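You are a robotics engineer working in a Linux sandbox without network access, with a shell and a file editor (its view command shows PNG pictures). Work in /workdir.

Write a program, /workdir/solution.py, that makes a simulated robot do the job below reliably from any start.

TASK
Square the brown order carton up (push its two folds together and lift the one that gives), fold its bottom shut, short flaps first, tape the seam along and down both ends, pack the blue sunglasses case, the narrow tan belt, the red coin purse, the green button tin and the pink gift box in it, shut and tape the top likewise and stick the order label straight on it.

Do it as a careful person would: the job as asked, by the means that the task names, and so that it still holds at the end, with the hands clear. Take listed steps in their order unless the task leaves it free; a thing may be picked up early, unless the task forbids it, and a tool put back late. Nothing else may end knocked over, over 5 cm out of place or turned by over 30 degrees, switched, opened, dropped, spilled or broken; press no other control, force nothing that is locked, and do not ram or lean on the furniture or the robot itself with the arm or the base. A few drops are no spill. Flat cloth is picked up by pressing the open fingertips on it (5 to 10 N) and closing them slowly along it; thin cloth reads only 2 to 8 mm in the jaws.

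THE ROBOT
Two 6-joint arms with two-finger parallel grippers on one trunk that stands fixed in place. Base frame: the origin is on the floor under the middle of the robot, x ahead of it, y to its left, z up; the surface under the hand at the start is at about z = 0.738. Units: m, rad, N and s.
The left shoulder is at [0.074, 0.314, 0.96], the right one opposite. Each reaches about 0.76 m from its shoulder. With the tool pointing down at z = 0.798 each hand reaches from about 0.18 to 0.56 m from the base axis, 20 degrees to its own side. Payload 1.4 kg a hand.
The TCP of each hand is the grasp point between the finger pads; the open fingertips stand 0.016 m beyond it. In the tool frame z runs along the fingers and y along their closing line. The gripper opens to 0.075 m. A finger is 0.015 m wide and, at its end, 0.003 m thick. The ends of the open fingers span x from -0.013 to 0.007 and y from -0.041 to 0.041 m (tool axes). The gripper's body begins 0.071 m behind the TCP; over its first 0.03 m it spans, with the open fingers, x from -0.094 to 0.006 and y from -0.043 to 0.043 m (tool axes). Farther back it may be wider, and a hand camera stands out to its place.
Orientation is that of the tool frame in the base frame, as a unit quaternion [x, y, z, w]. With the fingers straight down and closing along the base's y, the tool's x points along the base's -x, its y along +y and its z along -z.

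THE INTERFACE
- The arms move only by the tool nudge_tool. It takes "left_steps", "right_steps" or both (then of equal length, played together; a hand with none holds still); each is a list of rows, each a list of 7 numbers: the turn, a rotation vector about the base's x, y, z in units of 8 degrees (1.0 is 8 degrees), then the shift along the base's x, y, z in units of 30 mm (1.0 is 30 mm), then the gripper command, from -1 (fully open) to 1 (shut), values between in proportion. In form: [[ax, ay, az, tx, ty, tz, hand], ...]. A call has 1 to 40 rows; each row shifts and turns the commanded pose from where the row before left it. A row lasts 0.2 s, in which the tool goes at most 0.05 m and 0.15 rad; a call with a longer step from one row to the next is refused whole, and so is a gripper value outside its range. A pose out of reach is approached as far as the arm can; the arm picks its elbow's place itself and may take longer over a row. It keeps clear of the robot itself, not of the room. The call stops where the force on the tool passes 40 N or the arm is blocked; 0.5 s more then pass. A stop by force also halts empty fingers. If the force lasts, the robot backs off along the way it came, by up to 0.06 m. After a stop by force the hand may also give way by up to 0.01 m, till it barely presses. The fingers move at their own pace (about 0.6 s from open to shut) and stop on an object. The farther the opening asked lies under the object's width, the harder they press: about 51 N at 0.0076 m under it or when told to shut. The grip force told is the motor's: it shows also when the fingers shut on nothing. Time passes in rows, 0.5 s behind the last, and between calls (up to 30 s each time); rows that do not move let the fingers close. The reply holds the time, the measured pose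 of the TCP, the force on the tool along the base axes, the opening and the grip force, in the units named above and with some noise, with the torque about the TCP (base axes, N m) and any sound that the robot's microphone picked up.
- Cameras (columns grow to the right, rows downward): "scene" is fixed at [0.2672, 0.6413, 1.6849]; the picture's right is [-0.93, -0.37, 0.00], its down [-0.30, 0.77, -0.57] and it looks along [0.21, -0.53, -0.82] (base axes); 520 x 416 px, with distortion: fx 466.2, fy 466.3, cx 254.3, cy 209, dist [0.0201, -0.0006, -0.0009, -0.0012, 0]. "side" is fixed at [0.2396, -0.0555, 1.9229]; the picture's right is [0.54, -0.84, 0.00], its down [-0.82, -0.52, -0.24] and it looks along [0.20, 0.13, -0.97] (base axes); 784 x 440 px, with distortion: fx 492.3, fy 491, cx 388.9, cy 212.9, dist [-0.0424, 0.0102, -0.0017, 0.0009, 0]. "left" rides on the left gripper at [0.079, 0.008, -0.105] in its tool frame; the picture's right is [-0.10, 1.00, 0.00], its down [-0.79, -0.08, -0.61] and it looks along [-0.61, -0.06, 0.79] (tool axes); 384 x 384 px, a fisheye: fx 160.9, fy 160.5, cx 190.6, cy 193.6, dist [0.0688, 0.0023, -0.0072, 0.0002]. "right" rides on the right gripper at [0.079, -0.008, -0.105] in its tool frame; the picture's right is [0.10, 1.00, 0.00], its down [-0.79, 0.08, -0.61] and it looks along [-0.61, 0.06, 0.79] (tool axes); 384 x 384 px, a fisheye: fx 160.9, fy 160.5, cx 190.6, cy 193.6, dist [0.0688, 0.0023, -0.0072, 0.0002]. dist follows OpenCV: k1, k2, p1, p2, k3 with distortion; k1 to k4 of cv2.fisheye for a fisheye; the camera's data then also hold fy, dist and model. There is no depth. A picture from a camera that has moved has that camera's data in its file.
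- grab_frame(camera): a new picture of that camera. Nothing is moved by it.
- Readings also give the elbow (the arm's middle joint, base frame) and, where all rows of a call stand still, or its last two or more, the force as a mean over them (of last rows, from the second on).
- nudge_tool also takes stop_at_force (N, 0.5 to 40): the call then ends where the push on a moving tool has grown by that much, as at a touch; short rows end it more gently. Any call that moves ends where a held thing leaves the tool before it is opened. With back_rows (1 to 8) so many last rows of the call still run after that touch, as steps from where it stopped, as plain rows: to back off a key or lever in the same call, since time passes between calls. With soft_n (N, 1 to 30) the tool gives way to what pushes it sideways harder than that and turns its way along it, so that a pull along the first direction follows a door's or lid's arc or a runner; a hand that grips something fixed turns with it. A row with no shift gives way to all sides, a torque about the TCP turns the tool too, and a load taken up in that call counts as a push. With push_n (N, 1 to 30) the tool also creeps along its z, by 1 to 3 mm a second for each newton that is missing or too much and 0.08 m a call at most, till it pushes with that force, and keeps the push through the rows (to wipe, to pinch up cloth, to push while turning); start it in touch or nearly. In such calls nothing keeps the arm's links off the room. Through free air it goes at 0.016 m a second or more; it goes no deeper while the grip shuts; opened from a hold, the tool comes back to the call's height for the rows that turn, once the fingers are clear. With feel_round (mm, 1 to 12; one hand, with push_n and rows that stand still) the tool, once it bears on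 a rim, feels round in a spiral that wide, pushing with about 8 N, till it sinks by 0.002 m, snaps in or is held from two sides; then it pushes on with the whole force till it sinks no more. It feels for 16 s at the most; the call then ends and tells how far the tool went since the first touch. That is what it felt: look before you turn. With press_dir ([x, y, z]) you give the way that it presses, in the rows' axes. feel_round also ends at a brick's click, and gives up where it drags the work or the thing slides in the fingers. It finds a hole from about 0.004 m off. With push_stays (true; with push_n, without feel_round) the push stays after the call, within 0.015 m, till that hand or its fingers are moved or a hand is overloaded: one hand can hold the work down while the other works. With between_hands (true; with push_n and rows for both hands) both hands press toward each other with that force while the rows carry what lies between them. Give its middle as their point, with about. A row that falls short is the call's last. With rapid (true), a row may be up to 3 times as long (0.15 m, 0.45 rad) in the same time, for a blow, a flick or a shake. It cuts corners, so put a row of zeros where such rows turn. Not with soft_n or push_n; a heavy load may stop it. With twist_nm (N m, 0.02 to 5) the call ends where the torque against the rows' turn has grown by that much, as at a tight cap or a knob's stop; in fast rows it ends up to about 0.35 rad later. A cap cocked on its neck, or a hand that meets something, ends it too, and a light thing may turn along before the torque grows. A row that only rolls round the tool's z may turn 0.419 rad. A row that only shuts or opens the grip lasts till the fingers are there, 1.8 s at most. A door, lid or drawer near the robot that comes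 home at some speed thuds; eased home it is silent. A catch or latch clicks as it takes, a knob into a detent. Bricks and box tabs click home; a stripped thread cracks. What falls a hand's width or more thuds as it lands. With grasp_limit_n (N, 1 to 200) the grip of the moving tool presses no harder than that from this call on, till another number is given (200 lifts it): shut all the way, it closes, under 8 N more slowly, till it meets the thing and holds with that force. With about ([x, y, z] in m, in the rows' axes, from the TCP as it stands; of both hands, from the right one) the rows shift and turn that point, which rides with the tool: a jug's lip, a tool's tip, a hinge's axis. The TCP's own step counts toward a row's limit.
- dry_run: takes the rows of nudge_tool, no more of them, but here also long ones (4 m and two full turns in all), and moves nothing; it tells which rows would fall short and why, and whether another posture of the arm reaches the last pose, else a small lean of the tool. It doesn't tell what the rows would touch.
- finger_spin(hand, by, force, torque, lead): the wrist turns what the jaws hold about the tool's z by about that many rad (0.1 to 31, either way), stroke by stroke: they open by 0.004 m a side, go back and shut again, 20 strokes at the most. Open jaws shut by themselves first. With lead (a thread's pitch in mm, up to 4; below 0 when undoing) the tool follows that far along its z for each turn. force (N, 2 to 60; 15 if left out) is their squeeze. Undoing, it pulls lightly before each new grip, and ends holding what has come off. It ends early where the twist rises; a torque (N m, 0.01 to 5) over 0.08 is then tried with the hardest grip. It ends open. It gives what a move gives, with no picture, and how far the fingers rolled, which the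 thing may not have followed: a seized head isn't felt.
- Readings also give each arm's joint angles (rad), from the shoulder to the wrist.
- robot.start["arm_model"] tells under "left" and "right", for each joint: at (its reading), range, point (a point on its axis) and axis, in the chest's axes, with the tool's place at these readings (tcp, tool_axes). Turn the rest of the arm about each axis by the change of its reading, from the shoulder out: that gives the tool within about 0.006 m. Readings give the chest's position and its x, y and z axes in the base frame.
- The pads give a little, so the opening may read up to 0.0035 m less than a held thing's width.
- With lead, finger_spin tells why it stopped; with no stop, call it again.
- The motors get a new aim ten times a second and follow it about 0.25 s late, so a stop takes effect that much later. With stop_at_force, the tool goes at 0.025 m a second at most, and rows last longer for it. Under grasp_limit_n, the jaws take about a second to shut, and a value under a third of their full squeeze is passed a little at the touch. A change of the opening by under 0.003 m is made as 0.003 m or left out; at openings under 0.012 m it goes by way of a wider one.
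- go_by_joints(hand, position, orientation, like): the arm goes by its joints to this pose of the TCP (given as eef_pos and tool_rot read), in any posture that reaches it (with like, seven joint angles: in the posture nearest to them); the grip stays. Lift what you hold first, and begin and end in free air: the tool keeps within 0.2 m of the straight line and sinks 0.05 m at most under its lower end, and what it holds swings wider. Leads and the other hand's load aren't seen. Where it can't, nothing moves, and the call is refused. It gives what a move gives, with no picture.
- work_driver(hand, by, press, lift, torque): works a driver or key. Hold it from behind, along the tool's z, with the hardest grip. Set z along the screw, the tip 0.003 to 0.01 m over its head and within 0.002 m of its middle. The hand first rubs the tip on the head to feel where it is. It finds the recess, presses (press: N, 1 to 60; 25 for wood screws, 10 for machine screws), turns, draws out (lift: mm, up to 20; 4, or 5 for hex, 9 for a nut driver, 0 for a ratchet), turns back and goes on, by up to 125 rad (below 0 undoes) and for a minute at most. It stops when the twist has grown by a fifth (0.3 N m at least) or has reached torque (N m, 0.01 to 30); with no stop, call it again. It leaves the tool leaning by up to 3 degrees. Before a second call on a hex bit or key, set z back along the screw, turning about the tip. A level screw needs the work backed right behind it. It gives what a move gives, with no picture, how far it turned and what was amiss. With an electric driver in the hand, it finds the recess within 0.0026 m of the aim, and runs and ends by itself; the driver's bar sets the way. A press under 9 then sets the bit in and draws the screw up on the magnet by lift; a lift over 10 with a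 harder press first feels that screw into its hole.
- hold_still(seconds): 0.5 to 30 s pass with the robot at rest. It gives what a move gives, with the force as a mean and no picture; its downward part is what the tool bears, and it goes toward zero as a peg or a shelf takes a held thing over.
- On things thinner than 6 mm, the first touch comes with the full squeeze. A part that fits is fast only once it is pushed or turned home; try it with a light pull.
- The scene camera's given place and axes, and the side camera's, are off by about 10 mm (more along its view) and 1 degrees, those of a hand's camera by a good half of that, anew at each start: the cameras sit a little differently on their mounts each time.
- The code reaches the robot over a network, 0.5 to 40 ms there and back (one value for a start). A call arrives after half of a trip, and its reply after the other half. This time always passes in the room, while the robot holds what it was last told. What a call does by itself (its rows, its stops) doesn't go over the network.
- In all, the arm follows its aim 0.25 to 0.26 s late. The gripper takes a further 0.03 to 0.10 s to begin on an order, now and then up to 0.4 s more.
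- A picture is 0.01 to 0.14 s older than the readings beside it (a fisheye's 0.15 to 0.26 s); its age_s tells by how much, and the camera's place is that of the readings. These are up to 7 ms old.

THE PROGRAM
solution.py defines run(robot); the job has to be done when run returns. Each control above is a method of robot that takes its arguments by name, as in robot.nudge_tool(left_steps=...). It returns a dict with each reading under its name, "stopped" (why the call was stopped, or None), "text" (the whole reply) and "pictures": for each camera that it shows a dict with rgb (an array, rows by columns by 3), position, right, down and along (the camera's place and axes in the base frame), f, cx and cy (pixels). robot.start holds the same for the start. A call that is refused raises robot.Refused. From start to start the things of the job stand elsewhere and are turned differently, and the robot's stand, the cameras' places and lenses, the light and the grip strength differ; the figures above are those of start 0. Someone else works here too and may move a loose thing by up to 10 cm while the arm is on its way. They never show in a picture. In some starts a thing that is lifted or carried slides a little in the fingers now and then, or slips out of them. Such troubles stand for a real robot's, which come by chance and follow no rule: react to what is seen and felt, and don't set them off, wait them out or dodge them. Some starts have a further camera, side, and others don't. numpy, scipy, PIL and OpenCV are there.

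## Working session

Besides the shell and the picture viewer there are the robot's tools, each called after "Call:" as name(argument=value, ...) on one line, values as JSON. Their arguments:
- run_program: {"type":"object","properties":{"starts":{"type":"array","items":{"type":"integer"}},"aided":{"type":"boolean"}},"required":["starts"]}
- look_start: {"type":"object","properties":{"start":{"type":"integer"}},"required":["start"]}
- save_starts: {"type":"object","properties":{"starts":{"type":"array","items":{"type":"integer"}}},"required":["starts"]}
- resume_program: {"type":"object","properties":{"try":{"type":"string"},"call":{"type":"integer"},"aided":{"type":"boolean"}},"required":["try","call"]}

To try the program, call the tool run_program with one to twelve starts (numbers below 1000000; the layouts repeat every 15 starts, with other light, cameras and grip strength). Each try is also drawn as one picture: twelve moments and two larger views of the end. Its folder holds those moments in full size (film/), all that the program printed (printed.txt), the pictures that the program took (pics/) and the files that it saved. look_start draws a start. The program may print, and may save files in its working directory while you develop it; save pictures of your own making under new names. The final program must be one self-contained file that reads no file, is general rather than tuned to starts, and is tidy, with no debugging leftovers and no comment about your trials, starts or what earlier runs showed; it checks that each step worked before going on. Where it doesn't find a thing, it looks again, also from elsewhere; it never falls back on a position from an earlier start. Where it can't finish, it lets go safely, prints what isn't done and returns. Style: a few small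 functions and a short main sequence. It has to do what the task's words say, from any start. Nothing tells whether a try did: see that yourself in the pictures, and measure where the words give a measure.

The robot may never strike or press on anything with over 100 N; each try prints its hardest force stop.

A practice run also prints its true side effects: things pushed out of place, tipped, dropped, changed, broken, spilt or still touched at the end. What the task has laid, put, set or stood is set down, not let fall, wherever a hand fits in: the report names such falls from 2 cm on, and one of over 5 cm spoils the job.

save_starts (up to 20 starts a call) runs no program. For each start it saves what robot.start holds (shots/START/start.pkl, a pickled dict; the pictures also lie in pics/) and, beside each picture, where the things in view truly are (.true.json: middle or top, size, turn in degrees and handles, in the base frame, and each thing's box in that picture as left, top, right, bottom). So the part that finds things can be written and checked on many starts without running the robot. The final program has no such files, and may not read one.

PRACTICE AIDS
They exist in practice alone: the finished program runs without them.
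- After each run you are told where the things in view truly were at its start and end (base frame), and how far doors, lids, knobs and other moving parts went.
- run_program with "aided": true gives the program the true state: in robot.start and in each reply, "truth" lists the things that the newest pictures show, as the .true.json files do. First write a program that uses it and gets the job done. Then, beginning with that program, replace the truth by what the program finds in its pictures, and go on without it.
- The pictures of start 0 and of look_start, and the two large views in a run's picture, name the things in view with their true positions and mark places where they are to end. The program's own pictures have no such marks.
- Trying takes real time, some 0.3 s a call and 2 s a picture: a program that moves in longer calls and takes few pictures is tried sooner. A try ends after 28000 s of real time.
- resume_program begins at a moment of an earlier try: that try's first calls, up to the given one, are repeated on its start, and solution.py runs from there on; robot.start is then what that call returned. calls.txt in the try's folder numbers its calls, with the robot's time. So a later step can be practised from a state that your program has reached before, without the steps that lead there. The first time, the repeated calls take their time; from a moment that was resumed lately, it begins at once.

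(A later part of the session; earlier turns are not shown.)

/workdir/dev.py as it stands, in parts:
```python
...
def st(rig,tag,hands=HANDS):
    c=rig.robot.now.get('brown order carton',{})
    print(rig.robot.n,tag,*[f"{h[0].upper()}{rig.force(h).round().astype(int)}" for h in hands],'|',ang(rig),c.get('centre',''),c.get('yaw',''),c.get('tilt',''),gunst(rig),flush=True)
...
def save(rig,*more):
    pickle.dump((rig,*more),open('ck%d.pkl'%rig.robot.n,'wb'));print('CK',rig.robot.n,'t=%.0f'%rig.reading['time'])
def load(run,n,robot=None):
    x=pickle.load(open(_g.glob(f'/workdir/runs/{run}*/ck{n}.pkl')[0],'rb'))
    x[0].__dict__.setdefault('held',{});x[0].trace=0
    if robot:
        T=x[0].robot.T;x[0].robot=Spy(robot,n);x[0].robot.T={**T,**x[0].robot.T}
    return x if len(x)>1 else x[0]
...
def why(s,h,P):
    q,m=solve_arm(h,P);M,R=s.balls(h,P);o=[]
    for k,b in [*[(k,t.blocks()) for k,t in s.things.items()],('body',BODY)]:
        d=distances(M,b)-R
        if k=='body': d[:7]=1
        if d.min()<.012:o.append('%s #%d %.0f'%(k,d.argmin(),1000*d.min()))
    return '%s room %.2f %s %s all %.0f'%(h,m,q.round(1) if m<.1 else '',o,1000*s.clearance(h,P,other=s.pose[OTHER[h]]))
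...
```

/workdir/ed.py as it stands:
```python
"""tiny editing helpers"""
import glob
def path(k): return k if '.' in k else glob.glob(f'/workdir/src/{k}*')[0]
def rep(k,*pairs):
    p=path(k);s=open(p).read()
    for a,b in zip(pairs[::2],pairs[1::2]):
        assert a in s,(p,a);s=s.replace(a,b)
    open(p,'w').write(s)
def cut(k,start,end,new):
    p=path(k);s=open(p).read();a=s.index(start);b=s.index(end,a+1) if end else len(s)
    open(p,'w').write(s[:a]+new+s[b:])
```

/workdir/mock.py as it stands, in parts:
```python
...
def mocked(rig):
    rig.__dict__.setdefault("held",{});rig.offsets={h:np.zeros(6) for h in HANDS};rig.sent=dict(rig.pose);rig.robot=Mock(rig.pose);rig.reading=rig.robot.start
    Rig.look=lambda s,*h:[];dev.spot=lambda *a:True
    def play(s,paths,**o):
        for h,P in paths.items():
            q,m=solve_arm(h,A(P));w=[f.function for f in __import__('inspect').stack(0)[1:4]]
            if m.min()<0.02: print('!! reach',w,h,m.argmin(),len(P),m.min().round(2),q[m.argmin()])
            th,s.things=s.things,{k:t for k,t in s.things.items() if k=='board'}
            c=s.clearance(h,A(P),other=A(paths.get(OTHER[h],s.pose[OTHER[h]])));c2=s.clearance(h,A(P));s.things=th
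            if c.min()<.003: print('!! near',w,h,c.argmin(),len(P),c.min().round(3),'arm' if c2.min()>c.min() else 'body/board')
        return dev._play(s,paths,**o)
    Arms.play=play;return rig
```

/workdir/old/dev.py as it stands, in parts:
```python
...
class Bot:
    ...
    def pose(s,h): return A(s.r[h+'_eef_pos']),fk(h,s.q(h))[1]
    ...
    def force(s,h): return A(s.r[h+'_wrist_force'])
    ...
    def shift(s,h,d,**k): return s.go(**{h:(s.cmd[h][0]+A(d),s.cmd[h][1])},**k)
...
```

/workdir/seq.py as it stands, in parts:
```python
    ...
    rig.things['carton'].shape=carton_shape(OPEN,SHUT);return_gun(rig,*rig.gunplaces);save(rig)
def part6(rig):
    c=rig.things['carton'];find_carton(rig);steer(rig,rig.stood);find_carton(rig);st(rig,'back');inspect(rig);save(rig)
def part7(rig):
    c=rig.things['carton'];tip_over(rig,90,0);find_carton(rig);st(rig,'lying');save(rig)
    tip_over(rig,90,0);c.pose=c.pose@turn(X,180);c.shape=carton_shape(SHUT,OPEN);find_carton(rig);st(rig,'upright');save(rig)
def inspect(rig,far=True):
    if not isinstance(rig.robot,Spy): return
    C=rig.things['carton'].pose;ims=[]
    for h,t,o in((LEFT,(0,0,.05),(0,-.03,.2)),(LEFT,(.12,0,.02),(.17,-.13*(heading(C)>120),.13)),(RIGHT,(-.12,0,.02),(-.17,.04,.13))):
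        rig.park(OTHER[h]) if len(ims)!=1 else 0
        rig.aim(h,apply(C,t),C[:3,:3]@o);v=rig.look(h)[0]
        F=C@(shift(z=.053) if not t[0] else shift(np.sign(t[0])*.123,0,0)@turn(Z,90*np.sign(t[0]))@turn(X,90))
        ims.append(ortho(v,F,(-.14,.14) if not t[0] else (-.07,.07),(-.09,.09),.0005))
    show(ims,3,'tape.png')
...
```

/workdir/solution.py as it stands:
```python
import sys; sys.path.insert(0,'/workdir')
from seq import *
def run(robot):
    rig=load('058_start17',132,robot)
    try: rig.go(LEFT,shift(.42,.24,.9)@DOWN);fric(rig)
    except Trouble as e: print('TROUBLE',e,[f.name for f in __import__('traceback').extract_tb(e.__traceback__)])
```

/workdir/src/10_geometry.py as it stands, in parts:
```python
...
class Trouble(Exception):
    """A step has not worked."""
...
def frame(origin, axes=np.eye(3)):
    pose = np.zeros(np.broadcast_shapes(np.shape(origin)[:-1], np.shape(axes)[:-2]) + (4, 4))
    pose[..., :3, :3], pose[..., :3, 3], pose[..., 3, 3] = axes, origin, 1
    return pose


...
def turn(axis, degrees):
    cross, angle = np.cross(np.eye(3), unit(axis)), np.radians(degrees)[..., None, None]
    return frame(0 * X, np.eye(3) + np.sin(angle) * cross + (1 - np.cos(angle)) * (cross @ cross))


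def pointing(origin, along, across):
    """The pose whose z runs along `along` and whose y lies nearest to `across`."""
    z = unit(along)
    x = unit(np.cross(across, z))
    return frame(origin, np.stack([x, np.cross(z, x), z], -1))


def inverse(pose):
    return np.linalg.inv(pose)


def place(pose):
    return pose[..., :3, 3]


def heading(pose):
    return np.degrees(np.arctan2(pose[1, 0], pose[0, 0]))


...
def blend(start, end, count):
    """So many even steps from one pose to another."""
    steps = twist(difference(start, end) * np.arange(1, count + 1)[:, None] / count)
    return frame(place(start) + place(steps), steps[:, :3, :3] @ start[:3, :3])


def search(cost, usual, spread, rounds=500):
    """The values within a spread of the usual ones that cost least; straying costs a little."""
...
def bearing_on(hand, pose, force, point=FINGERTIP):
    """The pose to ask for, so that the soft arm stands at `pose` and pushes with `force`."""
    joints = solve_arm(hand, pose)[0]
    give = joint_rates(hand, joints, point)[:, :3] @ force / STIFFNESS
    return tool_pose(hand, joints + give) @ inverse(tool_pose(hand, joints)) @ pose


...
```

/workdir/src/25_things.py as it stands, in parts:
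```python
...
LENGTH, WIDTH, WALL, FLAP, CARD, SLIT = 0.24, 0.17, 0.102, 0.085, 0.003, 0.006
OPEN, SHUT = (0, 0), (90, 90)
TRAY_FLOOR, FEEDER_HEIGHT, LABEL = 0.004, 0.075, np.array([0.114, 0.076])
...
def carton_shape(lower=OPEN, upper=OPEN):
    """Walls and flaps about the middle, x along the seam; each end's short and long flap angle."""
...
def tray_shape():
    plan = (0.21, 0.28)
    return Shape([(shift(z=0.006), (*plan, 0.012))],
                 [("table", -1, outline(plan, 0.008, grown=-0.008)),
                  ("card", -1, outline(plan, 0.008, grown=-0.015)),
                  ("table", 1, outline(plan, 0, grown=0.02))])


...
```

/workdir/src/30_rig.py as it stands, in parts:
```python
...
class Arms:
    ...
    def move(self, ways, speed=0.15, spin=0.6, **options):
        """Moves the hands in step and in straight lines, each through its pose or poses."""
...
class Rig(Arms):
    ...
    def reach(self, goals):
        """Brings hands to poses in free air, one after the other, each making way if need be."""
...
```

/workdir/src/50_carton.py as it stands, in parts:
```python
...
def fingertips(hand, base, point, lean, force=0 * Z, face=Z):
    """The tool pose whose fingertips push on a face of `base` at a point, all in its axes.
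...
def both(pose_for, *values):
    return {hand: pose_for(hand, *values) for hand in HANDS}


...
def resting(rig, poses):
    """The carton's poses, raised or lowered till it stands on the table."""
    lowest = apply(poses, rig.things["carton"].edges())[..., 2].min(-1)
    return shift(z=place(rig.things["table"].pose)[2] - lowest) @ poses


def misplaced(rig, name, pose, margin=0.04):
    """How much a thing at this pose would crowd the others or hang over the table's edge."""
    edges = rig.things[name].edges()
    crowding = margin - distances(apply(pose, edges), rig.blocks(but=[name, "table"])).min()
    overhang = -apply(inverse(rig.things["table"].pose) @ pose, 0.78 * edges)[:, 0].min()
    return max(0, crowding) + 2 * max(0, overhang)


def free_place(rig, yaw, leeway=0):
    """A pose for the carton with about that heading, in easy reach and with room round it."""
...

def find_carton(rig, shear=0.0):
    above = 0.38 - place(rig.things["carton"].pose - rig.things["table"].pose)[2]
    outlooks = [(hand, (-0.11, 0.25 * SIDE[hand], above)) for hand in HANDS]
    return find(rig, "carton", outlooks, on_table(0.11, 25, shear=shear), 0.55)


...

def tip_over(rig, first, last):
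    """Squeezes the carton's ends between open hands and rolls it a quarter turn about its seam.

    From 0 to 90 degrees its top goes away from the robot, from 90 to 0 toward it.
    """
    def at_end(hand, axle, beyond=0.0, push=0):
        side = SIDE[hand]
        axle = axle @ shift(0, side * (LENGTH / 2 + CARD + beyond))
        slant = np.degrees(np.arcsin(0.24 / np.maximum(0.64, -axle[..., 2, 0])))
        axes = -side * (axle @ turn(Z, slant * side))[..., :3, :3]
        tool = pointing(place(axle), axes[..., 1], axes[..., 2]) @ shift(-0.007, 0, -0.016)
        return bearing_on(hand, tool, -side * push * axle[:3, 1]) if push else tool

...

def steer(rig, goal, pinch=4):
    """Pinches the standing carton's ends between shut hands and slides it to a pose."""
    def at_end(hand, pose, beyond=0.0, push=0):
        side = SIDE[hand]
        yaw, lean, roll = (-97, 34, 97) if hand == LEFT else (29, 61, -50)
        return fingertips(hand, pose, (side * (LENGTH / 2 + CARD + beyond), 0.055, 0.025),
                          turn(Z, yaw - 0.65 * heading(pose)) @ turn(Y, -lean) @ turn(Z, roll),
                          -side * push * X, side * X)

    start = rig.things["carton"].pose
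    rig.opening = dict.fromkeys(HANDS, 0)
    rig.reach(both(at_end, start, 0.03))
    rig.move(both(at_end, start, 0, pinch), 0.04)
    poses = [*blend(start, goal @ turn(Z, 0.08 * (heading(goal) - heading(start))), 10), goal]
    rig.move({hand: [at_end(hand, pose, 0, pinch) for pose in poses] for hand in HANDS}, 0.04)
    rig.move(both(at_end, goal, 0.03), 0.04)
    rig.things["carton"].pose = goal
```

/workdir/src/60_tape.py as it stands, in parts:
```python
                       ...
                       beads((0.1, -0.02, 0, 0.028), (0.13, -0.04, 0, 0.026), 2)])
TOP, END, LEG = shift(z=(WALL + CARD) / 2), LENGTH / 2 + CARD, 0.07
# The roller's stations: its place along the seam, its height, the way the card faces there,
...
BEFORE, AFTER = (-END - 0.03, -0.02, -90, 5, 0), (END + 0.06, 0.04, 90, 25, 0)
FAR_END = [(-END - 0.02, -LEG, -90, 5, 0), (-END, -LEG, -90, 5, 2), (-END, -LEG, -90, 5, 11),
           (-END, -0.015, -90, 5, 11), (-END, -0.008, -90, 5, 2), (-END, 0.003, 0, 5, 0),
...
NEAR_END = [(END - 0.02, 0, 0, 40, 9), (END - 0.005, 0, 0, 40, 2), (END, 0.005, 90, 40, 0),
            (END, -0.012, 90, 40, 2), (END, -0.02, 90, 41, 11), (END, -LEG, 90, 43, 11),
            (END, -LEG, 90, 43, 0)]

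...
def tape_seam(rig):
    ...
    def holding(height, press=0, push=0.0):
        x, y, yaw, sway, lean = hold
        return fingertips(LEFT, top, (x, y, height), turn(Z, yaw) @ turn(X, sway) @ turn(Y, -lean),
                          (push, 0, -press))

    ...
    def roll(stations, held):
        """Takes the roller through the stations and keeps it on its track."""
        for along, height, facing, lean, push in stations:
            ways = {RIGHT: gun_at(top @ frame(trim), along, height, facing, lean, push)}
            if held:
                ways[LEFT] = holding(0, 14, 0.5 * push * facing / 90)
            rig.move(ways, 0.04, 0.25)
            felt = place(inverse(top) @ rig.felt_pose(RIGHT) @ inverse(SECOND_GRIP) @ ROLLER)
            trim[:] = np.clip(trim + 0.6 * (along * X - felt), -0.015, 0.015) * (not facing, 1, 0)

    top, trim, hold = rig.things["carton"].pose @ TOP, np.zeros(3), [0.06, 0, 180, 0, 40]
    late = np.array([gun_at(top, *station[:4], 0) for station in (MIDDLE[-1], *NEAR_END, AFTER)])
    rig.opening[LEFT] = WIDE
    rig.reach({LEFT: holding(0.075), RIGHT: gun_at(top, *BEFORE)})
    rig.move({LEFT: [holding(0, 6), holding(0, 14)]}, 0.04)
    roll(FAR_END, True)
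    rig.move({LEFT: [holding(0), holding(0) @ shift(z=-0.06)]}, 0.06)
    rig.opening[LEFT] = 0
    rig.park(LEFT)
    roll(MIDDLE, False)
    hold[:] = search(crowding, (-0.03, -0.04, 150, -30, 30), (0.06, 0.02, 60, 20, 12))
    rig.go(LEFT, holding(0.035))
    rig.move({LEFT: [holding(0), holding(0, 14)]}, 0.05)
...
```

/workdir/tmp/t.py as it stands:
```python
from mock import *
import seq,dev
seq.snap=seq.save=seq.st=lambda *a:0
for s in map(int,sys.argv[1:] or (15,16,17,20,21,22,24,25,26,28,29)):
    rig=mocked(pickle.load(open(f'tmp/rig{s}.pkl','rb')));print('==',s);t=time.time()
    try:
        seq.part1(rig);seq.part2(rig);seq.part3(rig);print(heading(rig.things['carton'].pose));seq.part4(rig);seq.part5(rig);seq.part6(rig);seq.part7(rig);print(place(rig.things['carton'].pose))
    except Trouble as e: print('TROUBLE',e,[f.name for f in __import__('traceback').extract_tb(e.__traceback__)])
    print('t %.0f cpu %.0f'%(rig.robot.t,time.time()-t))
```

```bash
cd /workdir && ./py - <<'E'
from ed import *
rep('60','LENGTH / 2 + CARD, 0.07','LENGTH / 2 + CARD, 0.085','90, 43, 11','90, 47, 11','90, 43, 0','90, 47, 0','holding(0, 14, 0.5 *','holding(0, 20, 0.45 *','holding(0, 14)','holding(0, 20)',
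'(-END - 0.02, -LEG, -90, 5, 0), (-END, -LEG, -90, 5, 2), (-END, -LEG, -90, 5, 11)','(-END - 0.02, -0.075, -90, 5, 0), (-END, -0.075, -90, 5, 2), (-END, -0.075, -90, 5, 11)','TOP, END, LEG = shift(z=(WALL + CARD) / 2), LENGTH / 2 + CARD, 0.085','TOP, END = shift(z=(WALL + CARD) / 2), LENGTH / 2 + CARD','-LEG','-0.085')
cut('50','def tip_over','def steer','''def on_axle(hand, axle, beyond=0.0, push=0):
    """An open hand against an end of the carton; the axle's y runs toward the left hand."""
    side = SIDE[hand]
    axle = axle @ shift(0, side * (END + beyond))
    slant = np.degrees(np.arcsin(0.24 / np.maximum(0.64, -axle[..., 2, 0])))
    axes = -side * (axle @ turn(Z, slant * side))[..., :3, :3]
    tool = pointing(place(axle), axes[..., 1], axes[..., 2]) @ shift(-0.007, 0, -0.016)
    return bearing_on(hand, tool, -side * push * axle[:3, 1]) if push else tool


def plan_roll(rig, start, first, last):
    """The carton's poses and those of the axle between the hands, for a roll about its seam.

    From 0 to 90 degrees its top goes away from the robot, from 90 to 0 toward it.
    """
    def plan(x, y, yaw, phase, grip_low, grip_high):
        poses = resting(rig, shift(x, y) @ turn(Z, yaw) @ turn(Y, np.linspace(first, last, 7)) @ own)
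        hold = inverse(own) @ shift(high - grip_high, 0, grip_low - low) @ turn(Y, phase)
        way = [start, *(shift(z=0.018) @ [start, *poses]), shift(z=0.002) @ poses[-1]]
        return poses, way @ hold

    def cost(*values):
        poses, axles = plan(*values)
        ease = min(rig.ease(hand, [*on_axle(hand, axles), *on_axle(hand, axles[[0, -1]], 0.025)],
                            ["carton"]).min() for hand in HANDS)
        return misplaced(rig, "carton", poses[-1], 0.02) + max(0, 0.02 - ease)

    own = inverse(frame(place(start)) @ turn(Z, heading(start) - 90) @ turn(Y, first)) @ start
    rig.opening = dict.fromkeys(HANDS, 0.055)
    return plan(*search(cost, (0.42, 0, 0, 20, 0.11, 0.135), (0.1, 0.15, 12, 20, 0.02, 0.015)))


def tip_over(rig, first, last):
    """Squeezes the carton's ends between open hands and rolls it a quarter turn."""
    poses, axles = plan_roll(rig, rig.things["carton"].pose, first, last)
    rig.reach(both(on_axle, axles[0], 0.025))
    beyond = 0.0
    for axle in axles:
        squeeze = 0
        while squeeze < 4.5:
            if beyond < -0.015:
                raise Trouble("the carton is not between the hands")
            rig.move(both(on_axle, axle, beyond, 7), 0.07)
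            squeeze = (rig.force(LEFT) - rig.force(RIGHT))[1] / 2
            beyond += 0.0004 * (squeeze - 7)
    rig.move(both(on_axle, axles[-1], 0.025), 0.04)
    rig.things["carton"].pose = poses[-1]


''')
rep('60','TOP, END = shift(z=(WALL + CARD) / 2), LENGTH / 2 + CARD\n','')
rep('25','OPEN, SHUT =','TOP, END = shift(z=(WALL + CARD) / 2), LENGTH / 2 + CARD\nOPEN, SHUT =')
rep('50','(LENGTH / 2 + CARD + beyond)','(END + beyond)')
E
cat > tmp/s3.py <<'E'
from mock import *
import dev
S=dev.search
def spy(cost,*a):
    v=S(cost,*a[:2],250);spy.c=cost(*v);spy.v=v;return v
dev.search=spy
for s in(17,21,25,28):
  rig=mocked(pickle.load(open(f'tmp/rig{s}.pkl','rb')));rig.things['carton'].shape=carton_shape(OPEN,SHUT);print(s,place(free_place(rig,90)))
  for y in(0,.04,.08):
    o=[]
    for x in(.38,.41,.44,.47):
      for hd in(84,90,96):
        P=resting(rig,shift(x,y)@turn(Z,hd));plan_roll(rig,P,90,0);o.append('%3.0f%s'%(20-1000*spy.c,'*' if misplaced(rig,'carton',P,.02)>0 else ' '))
      o.append('|')
    print(y,*o)
E
./py tmp/s3.py
```

```text
17 [0.44  0.02  0.873]Traceback (most recent call last):
  File "/workdir/tmp/s3.py", line 13, in <module>
    P=resting(rig,shift(x,y)@turn(Z,hd));plan_roll(rig,P,90,0);o.append('%3.0f%s'%(20-1000*spy.c,'*' if misplaced(rig,'carton',P,.02)>0 else ' '))
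                                         ~~~~~~~~~^^^^^^^^^^^^
  File "/workdir/src/50_carton.py", line 155, in plan_roll
    return plan(*search(cost, (0.42, 0, 0, 20, 0.11, 0.135), (0.1, 0.15, 12, 20, 0.02, 0.015)))
                 ~~~~~~^^^^^^^^^^^^^^^^^^^^^^^^^^^^^^^^^^^^^^^^^^^^^^^^^^^^^^^^^^^^^^^^^^^^^^^
  File "/workdir/tmp/s3.py", line 5, in spy
    v=S(cost,*a[:2],250);spy.c=cost(*v);spy.v=v;return v
  File "/workdir/src/10_geometry.py", line 105, in search
    best, least = np.zeros(len(usual)), cost(*usual)
                                        ~~~~^^^^^^^^
  File "/workdir/src/50_carton.py", line 148, in cost
    poses, axles = plan(*values)
                   ~~~~^^^^^^^^^
  File "/workdir/src/50_carton.py", line 143, in plan
    hold = inverse(own) @ shift(high - grip_high, 0, grip_low - low) @ turn(Y, phase)
                                ^^^^
NameError: name 'high' is not defined
```

```bash
cd /workdir && ./py - <<'E'
from ed import *
rep('50','phase, grip_low, grip_high):','phase, grip_x, grip_z):','shift(high - grip_high, 0, grip_low - low)','shift(grip_x, 0, grip_z)',
'''    return plan(*search(cost, (0.42, 0, 0, 20, 0.11, 0.135), (0.1, 0.15, 12, 20, 0.02, 0.015)))''','''    grip, leeway = ((-0.035, 0.008), (0.015, 0.004)) if own[2, 2] ** 2 > 0.5 else ((0, 0.022), (0.015, 0.02))
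    return plan(*search(cost, (0.42, 0, 0, 20, *grip), (0.1, 0.15, 12, 20, *leeway)))''')
E
./py tmp/s3.py; sed -i 's/P=resting(rig,shift(x,y)@turn(Z,hd))/P=resting(rig,shift(x,y)@turn(Z,hd)@turn(X,-90))/' tmp/s3.py; ./py tmp/s3.py
```

```text
17 [0.44  0.02  0.873]
0  16   15   15  |  15   14   16  |  11   16    9  |   1   20    1  |
0.04 -20   16   20  | -18   20   20  | -18   19   20  | -23   15   20  |
0.08 -51  -19   19  | -48  -17   20  | -46  -13   20  | -51  -12   20  |
21 [0.438 0.062 0.882]
0  -2*  20*  13* |  17*  20*   6* |   7*  14*  -1* |  -2*   9*  -3* |
0.04 -20*  17   17  | -18   12   11  | -18*  11*   9  | -24*   5*   6* |
0.08 -51* -20   13  | -48  -17   17  | -47  -14   14  | -52  -13   11  |
25 [0.44  0.02  0.883]
0  17    5    1  |  14    3    3  |  10   15    6  |   1   15   -0  |
0.04 -23   17   17  | -18    9   14  | -19   16   20  | -24    4   20  |
0.08 -51  -20   18  | -48  -17   20  | -47  -13   16  | -52  -13   13  |
28 [0.44  0.02  0.884]
0  20*  20*  20* |  14*  20*  16* |  13   20   10  |   5   20    2  |
0.04 -20*  20*  20* | -18*  20*  20* | -19   14   20* | -24    8   19  |
0.08 -51* -21*  18* | -48* -17*  20* | -47  -13   20* | -76  -13   20  |
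17 [0.44  0.02  0.873]
0  -8    1   -8  |  -4  -10   -7  | -10   -1   -5  | -16   -5  -13  |
0.04 -26   -2    0  | -25   -5   -1  | -25   -2   -1  | -29   -5   -4  |
0.08 -57  -24   -4  | -53  -18   -0  | -50  -22    1  | -52  -14   -5  |
21 [0.438 0.062 0.882]
0 -11*  -5*  -7* |  -5*   1*  -7* |  -8*  -4* -12* | -23*  -4* -16* |
0.04 -22*  -3*  -1  | -26*  -5*  -4  | -21*  -6* -10  | -25* -14* -10* |
0.08 -57  -24   -6  | -53  -19   -2  | -50  -22   -5  | -53  -15   -8  |
25 [0.44  0.02  0.883]
0  -2  -11  -12  | -13  -10  -13  | -13   -9  -13  | -19   -7  -17  |
0.04 -23   -9  -12  | -26   -5   -4  | -23   -2   -6  | -30  -13  -12  |
0.08 -57  -24   -1  | -53  -18   -1  | -50  -22   -5  | -53  -22   -9  |
28 [0.44  0.02  0.884]
0   8*   8*   6* |   9    6    7* |   8    7   -5  |  -1   -4   -3  |
0.04 -26*   8*  -3* | -23    8    6* | -21    9    7  | -25    3    4  |
0.08 -57* -27*   5* | -53  -22    9* | -50  -18   -7  | -53  -13    9  |
```

```bash
cd /workdir && cat > tmp/s3.py <<'E'
from mock import *
import dev
S=dev.search
for nm,fl,flip,op,us,sp in(('rev',(90,0),-90,.03,(20,-.035,.027),(25,.015,.002)),('fwd',(0,90),90,.055,(10,-.032,.035),(30,.003,.015))):
  for s in(15,16,17,20,21,22,24,25,26,28,29):
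    rig=mocked(pickle.load(open(f'tmp/rig{s}.pkl','rb')));rig.things['carton'].shape=carton_shape(OPEN,SHUT);dev.search=S;x,y,_=place(free_place(rig,90))
    def spy(cost,u,p):
        rig.opening=dict.fromkeys(HANDS,op);v=S(cost,u[:3]+us,p[:3]+sp);spy.c=cost(*v);spy.v=v;return v
    dev.search=spy
    P=resting(rig,shift(x-.02,y)@turn(Z,90+110*y)@turn(X,flip));poses,ax=plan_roll(rig,P,*fl)
    E={h:rig.ease(h,[*on_axle(h,ax),*on_axle(h,ax[[0,-1]],.025)],['carton']) for h in HANDS};h=min(HANDS,key=lambda h:E[h].min());i=E[h].argmin();rig.things.pop('carton')
    print(nm,s,'%.0f'%(20-1000*spy.c),spy.v.round(3),poses[-1][2,2].round(),i,why(rig,h,[*on_axle(h,ax),*on_axle(h,ax[[0,-1]],.025)][i])[:-7])
E
./py tmp/s3.py
```

```text
rev 15 13 [ 0.5    0.029  1.584 10.991 -0.05   0.027] -1.0 9 right room 0.11  []
rev 16 20 [ 0.415  0.008  0.749 22.044 -0.034  0.027] -1.0 11 left room 0.23  []
rev 17 8 [ 0.406  0.035  0.29  29.96  -0.049  0.029] -1.0 11 left room 0.17  ['tray #39 8'
rev 20 11 [ 0.441  0.058  4.416 16.947 -0.05   0.027] -1.0 10 right room 0.25  ['tape gun #11 11']
rev 21 5 [ 0.449  0.119  8.665  8.128 -0.05   0.027] -1.0 11 left room 0.04 [-0.5  0.9  2.4 -0.9  0.1  0.9] []
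rev 22 9 [ 0.441 -0.01  -1.262 32.72  -0.05   0.027] -1.0 10 right room 0.07 [-0.   1.1  1.4  1.5  0.3  1.4] ['tape gun #39 9'
rev 24 4 [ 0.38   0.036  3.514 36.043 -0.05   0.027] -1.0 0 right room 0.19  ['tape gun #39 4'
rev 25 4 [ 0.359  0.058  3.852 35.3   -0.05   0.027] -1.0 0 right room 0.19  ['tape gun #39 4'
rev 26 4 [ 0.424 -0.083 -9.503 36.151 -0.037  0.027] -1.0 10 right room 0.06 [-0.   1.1  1.4  1.5  0.4  1.4] ['tape gun #39 4'
rev 28 16 [ 0.449  0.076  5.892 19.255 -0.05   0.026] -1.0 10 right room 0.26  []
rev 29 9 [ 0.42  -0.004 -0.239 21.184 -0.05   0.027] -1.0 10 right room 0.26  ['tape gun #11 9'
fwd 15 -9 [  0.421  -0.075 -10.135  16.061  -0.033   0.039] -1.0 11 right room 0.29  ['table #39 6', 'tape gun #44 -9', 'label #11 -2']
fwd 16 13 [ 0.37   0.046  6.462 40.    -0.033  0.036] -1.0 9 right room 0.27  []
fwd 17 1 [ 0.426  0.059  5.246 39.142 -0.033  0.033] -1.0 11 left room 0.02 [-0.3  1.2  1.4  1.5  0.4  1.3] ['tray #11 1'
fwd 20 -10 [ 0.377 -0.103 -8.105 19.309 -0.032  0.036] -1.0 9 right room 0.31  ['table #11 5', 'tape gun #11 -10'] 
fwd 21 -3 [ 0.36   0.101  7.243 13.276 -0.034  0.043] -1.0 11 right room 0.21  ['table #39 8', 'tape gun #44 -3']
fwd 22 -7 [  0.391  -0.025 -10.819  23.331  -0.032   0.032] -1.0 9 right room 0.21  ['table #39 5', 'tape gun #11 -7']
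fwd 24 6 [ 0.439  0.117 12.    18.189 -0.034  0.038] -1.0 11 right room 0.12  ['table #39 8', 'tape gun #10 6'
fwd 25 -2 [ 0.45   0.097 11.231 13.394 -0.033  0.037] -1.0 11 left room 0.29  ['table #36 7', 'tray #11 -2']
fwd 26 -7 [ 0.419  0.046 -0.855 14.632 -0.033  0.036] -1.0 11 left room 0.08 [-0.2  1.3  1.3  1.5  0.4  1. ] ['table #11 5', 'tray #11 -7']
fwd 28 -8 [ 0.431  0.051 -1.33   8.551 -0.032  0.036] -1.0 11 right room 0.21  ['table #39 7', 'tape gun #11 -8']
fwd 29 -10 [ 0.364 -0.121 -9.841 16.561 -0.032  0.036] -1.0 11 right room 0.21  ['table #11 0', 'tape gun #44 -10'] 
```

```bash
cd /workdir && ./py - <<'E'
from ed import *
rep('50','''    grip, leeway = ((-0.035, 0.008), (0.015, 0.004)) if own[2, 2] ** 2 > 0.5 else ((0, 0.022), (0.015, 0.02))
    return plan(*search(cost, (0.42, 0, 0, 20, *grip), (0.1, 0.15, 12, 20, *leeway)))''','''    return plan(*search(cost, (0.42, 0, 0, 20, 0, 0.022), (0.1, 0.15, 12, 20, 0.015, 0.02)))''',
'def steer(','''def set_upright(rig):
    """Lifts the lying carton by points near its open end, so that its shut end swings down."""
    def at_end(hand, axle, spin, beyond=0.0, push=0):
        side = SIDE[hand]
        lean = turn(Z, 90 + 75 * side) @ turn(Y, -55) @ turn(Z, spin * side)
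        return fingertips(hand, axle, side * (END + beyond) * X, lean, -side * push * X, side * X)

    carton, pivot = rig.things["carton"], shift(z=0.028)
    start = frame(place(carton.pose @ pivot)) @ turn(Z, heading(carton.pose))
    goal = facing_place(rig)
    way = [start, *shift(z=0.055) @ blend(start, goal @ pivot, 8)[[0, *range(8)]], goal @ pivot]
    rig.opening = dict.fromkeys(HANDS, 0)
    rig.reach(both(at_end, start, -55, 0.025))
    rig.move(both(at_end, start, -55, 0, 6), 0.04)
    rig.move({hand: [at_end(hand, axle, spin, 0, 6)
                     for axle, spin in zip(way, [-55, *np.linspace(-55, 55, 9), 55])]
              for hand in HANDS}, 0.04, 0.4)
    rig.move(both(at_end, way[-1], 55, 0.025), 0.04)
    carton.pose = goal


def steer(''',
'def find_carton(','''def facing_place(rig):
    """A free pose in which the carton's long side faces the robot."""
    return free_place(rig, 90 + 110 * place(free_place(rig, 90))[1])


def find_carton(''')
rep('25','Shape([(shift(z=0.006), (*plan, 0.012))]','Shape([(shift(z=0.006), (*plan, 0.012)), (shift(z=0.02), (0.18, 0.25, 0.036))]')
cut('seq.py','def part6','def inspect','''def part6(rig):
    c=rig.things['carton'];rig.things['tray'].shape=tray_shape();find_carton(rig);steer(rig,facing_place(rig));find_carton(rig);st(rig,'back');inspect(rig);save(rig)
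def part7(rig):
    c=rig.things['carton'];tip_over(rig,90,0);c.pose=c.pose@turn(X,180);c.shape=carton_shape(SHUT,OPEN);find_carton(rig);st(rig,'lying');save(rig)
    set_upright(rig);find_carton(rig);st(rig,'upright');save(rig)
''')
rep('50','0.08 * (heading','0.1 * (heading')
from dev import *
for h,s in SIDE.items(): print([ (turn(Z,90)@turn(Z,90+75*s)@turn(Y,-55)@turn(Z,k*s)@DOWN)[:3,[0,2]].T.round(2).tolist() for k in(-55,55)])
E
./py tmp/t.py | grep -v array
```

```text
[[[0.88, 0.11, -0.47], [-0.21, -0.79, -0.57]], [[-0.71, 0.53, -0.47], [-0.21, -0.79, -0.57]]]
[[[0.88, -0.11, -0.47], [-0.21, 0.79, -0.57]], [[-0.71, -0.53, -0.47], [-0.21, 0.79, -0.57]]]
== 15
157.99999999993716
  WHY goal left room -0.87 [ 0.   0.8  1.6  1.1  0.6 -2.9] [] all 25 | from left room 0.48  [] all 108
TROUBLE the left hand finds no free way ['<module>', 'part7', 'set_upright', 'reach', '_go2', 'go']
t 358 cpu 20
== 16
157.99999999993716
  WHY goal left room -0.86 [ 0.   0.7  1.6  1.1  0.6 -2.9] [] all 25 | from left room 0.50  [] all 115
TROUBLE the left hand finds no free way ['<module>', 'part7', 'set_upright', 'reach', '_go2', 'go']
t 354 cpu 19
== 17
157.99999999993716
  WHY goal left room -0.96 [-0.1  0.8  1.5  1.2  0.7 -3. ] [] all 25 | from left room 0.50  [] all 97
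TROUBLE the left hand finds no free way ['<module>', 'part7', 'set_upright', 'reach', '_go2', 'go']
t 349 cpu 21
== 20
!! reach ['move', 'open_up', 'part1'] right 1 2 0.02 [0.465 0.742 0.74  1.518 1.649 0.467]
157.99999999993716
  WHY goal left room -0.90 [ 0.   0.8  1.6  1.2  0.7 -3. ] [] all 25 | from left room 0.59  [] all 113
TROUBLE the left hand finds no free way ['<module>', 'part7', 'set_upright', 'reach', '_go2', 'go']
t 359 cpu 22
== 21
157.99999999993716
  WHY goal left room -0.99 [-0.2  0.7  1.9  0.5  0.5  3. ] [] all 25 | from left room 0.27  [] all 106
TROUBLE the left hand finds no free way ['<module>', 'part7', 'set_upright', 'reach', '_go2', 'go']
t 372 cpu 23
== 22
157.99999999993716
  WHY goal left room -0.87 [ 0.   0.8  1.5  1.2  0.7 -2.9] [] all 25 | from left room 0.52  [] all 101
TROUBLE the left hand finds no free way ['<module>', 'part7', 'set_upright', 'reach', '_go2', 'go']
t 354 cpu 21
== 24
157.99999999993716
  WHY goal left room -0.92 [-0.1  0.5  2.3  0.3  0.4  3. ] [] all 25 | from left room 0.39  [] all 77
TROUBLE the left hand finds no free way ['<module>', 'part7', 'set_upright', 'reach', '_go2', 'go']
t 354 cpu 22
== 25
157.99999999993716
  WHY goal left room -0.76 [ 0.1  1.   1.1  1.3  0.6 -2.8] [] all 25 | from left room 0.56  [] all 107
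TROUBLE the left hand finds no free way ['<module>', 'part7', 'set_upright', 'reach', '_go2', 'go']
t 353 cpu 24
== 26
157.99999999993716
  WHY goal left room -0.95 [-0.2  0.6  2.2  0.3  0.4  3. ] [] all 25 | from left room 0.42  [] all 98
TROUBLE the left hand finds no free way ['<module>', 'part7', 'set_upright', 'reach', '_go2', 'go']
t 355 cpu 21
== 28
155.99999999993207
  WHY goal left room -0.91 [-0.   0.7  1.6  1.2  0.7 -3. ] [] all 25 | from left room 0.53  [] all 100
TROUBLE the left hand finds no free way ['<module>', 'part7', 'set_upright', 'reach', '_go2', 'go']
t 355 cpu 22
== 29
  WHY goal right room 0.32  ['body #51 -2'] all -2 | from right room 0.38  [] all 73
TROUBLE the right hand finds no free way ['<module>', 'part2', 'steer', 'reach', '_go2', 'go']
t 139 cpu 6
```

```bash
cd /workdir && ./py - <<'E'
from ed import *
rep('50','90 + 75 * side','90 + 105 * side','start, -55,','start, 10,','[-55, *np.linspace(-55, 55, 9), 55]','[10, *np.linspace(10, 120, 9), 120]','way[-1], 55,','way[-1], 120,','(0.42, 0, 0, 20, 0, 0.022), (0.1, 0.15','(0.44, 0, 0, 20, 0, 0.022), (0.05, 0.15')
rep('tmp/t.py',"print(heading(rig.things['carton'].pose));","")
rep('mock.py','rig.__dict__.setdefault("held",{});','rig.__dict__.setdefault("held",{});rig.things["tray"].shape=tray_shape();')
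E
(./py tmp/t.py 15 16 17 20 21 > tmp/o1 & ./py tmp/t.py 22 24 25 26 28 29 > tmp/o2; wait); cat tmp/o1 tmp/o2 | grep -v ^t
```

```text
== 15
[0.44  0.02  0.787]
== 16
[0.44  0.02  0.803]
== 17
[0.44  0.02  0.789]
== 20
!! reach ['move', 'open_up', 'part1'] right 1 2 -0.01 [0.469 0.744 0.739 1.543 1.653 0.469]
[0.44  0.02  0.801]
== 21
[0.436 0.054 0.798]
== 22
[0.44  0.02  0.801]
== 24
[0.44  0.02  0.793]
== 25
  WHY goal right room 0.43  [] all 36 | from right room 0.25  ['tape gun #64 -36'] all 21
TROUBLE the right hand finds no free way ['<module>', 'part4', 'tape_seam', 'reach', '_go2', 'go']
== 26
[0.44  0.02  0.791]
== 28
[0.44  0.02  0.801]
== 29
[0.44  0.007 0.797]
```

```bash
cd /workdir && ls && wc -l src/* && cat go.sh && cat seq.py
```

```text
__pycache__
dev.py
ed.py
exp.py
go.sh
mock.py
mont.py
old
pics
py
runs
seq.py
shots
solution.py
src
start0
tmp
  218 src/10_geometry.py
  147 src/20_camera.py
  227 src/25_things.py
  207 src/30_rig.py
   68 src/40_find.py
  219 src/50_carton.py
   56 src/55_fold.py
  131 src/60_tape.py
 1273 total
#!/bin/bash
# go.sh RUN CALL 'python statements'  -> writes a throw-away solution.py that resumes there
cat > /workdir/solution.py <<F
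import sys; sys.path.insert(0,'/workdir')
from seq import *
def run(robot):
    rig=load('$1',$2,robot)
    try: $3
    except Trouble as e: print('TROUBLE',e,[f.name for f in __import__('traceback').extract_tb(e.__traceback__)])
F
from dev import *
import dev
def part1(rig):
    flat=slide_flat(rig);st(rig,'slid');save(rig)
    open_up(rig,flat);st(rig,'opened');find_carton(rig,.3);st(rig,'seen');save(rig)
    tip_over(rig,0,90);rig.stood=rig.things['carton'].pose;find_carton(rig,.2);st(rig,'stood');save(rig)
def part2(rig):
    fold_short_flaps(rig,OPEN,152);st(rig,'short');find_carton(rig,.2);save(rig)
    steer(rig,taping_place(rig));find_carton(rig,.2);st(rig,'steered');save(rig)
    fold_long_flaps(rig,OPEN);st(rig,'long');find_carton(rig,.2);save(rig)
def part3(rig):
    rig.gunplaces=fetch_gun(rig);st(rig,'gun');save(rig)
def part4(rig):
    tape_seam(rig);st(rig,'taped');snap(rig);save(rig)
def part5(rig):
    rig.things['carton'].shape=carton_shape(OPEN,SHUT);return_gun(rig,*rig.gunplaces);save(rig)
def part6(rig):
    c=rig.things['carton'];rig.things['tray'].shape=tray_shape();find_carton(rig);steer(rig,facing_place(rig));find_carton(rig);st(rig,'back');inspect(rig);save(rig)
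def part7(rig):
    c=rig.things['carton'];tip_over(rig,90,0);c.pose=c.pose@turn(X,180);c.shape=carton_shape(SHUT,OPEN);find_carton(rig);st(rig,'lying');save(rig)
    set_upright(rig);find_carton(rig);st(rig,'upright');save(rig)
def inspect(rig,far=True):
    if not isinstance(rig.robot,Spy): return
    C=rig.things['carton'].pose;ims=[]
    for h,t,o in((LEFT,(0,0,.05),(0,-.03,.2)),(LEFT,(.12,0,.02),(.17,-.13*(heading(C)>120),.13)),(RIGHT,(-.12,0,.02),(-.17,.04,.13))):
        rig.park(OTHER[h]) if len(ims)!=1 else 0
        rig.aim(h,apply(C,t),C[:3,:3]@o);v=rig.look(h)[0]
        F=C@(shift(z=.053) if not t[0] else shift(np.sign(t[0])*.123,0,0)@turn(Z,90*np.sign(t[0]))@turn(X,90))
        ims.append(ortho(v,F,(-.14,.14) if not t[0] else (-.07,.07),(-.09,.09),.0005))
    show(ims,3,'tape.png')
def fric(rig):
    top=shift(.42,.24,place(rig.things['table'].pose)[2])@turn(Z,180)
    for op,sway,lean in((0,0,0),(0,0,40),(0,-15,30),(0,-30,30),(0,-45,30),(0,-45,0),(0,-30,42),(.03,-30,30)):
        P=lambda z,f=0,p=0:fingertips(LEFT,top,(0,0,z),turn(Z,170)@turn(X,sway)@turn(Y,-lean),(p,0,-f))
        rig.opening[LEFT]=op;rig.move({LEFT:P(.03)});rig.move({LEFT:[P(0),P(0,10)]},.05);o=[]
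        def note(): o.append('%s%s'%((place(inverse(top)@rig.felt_pose(LEFT)@FINGERTIP)*1000).round().astype(int),(rig.force(LEFT)@top[:3,:3]).round().astype(int)))
        note();rig.move({LEFT:frame(top[:3,0]*.015)@P(0,10)},.02);note();rig.move({LEFT:[P(.005),P(0,10)]},.04);note()
        rig.move({LEFT:P(0,10,7)},.02);note();print(op,sway,lean,*o)
        rig.move({LEFT:[P(0),P(.03)]},.05)
```

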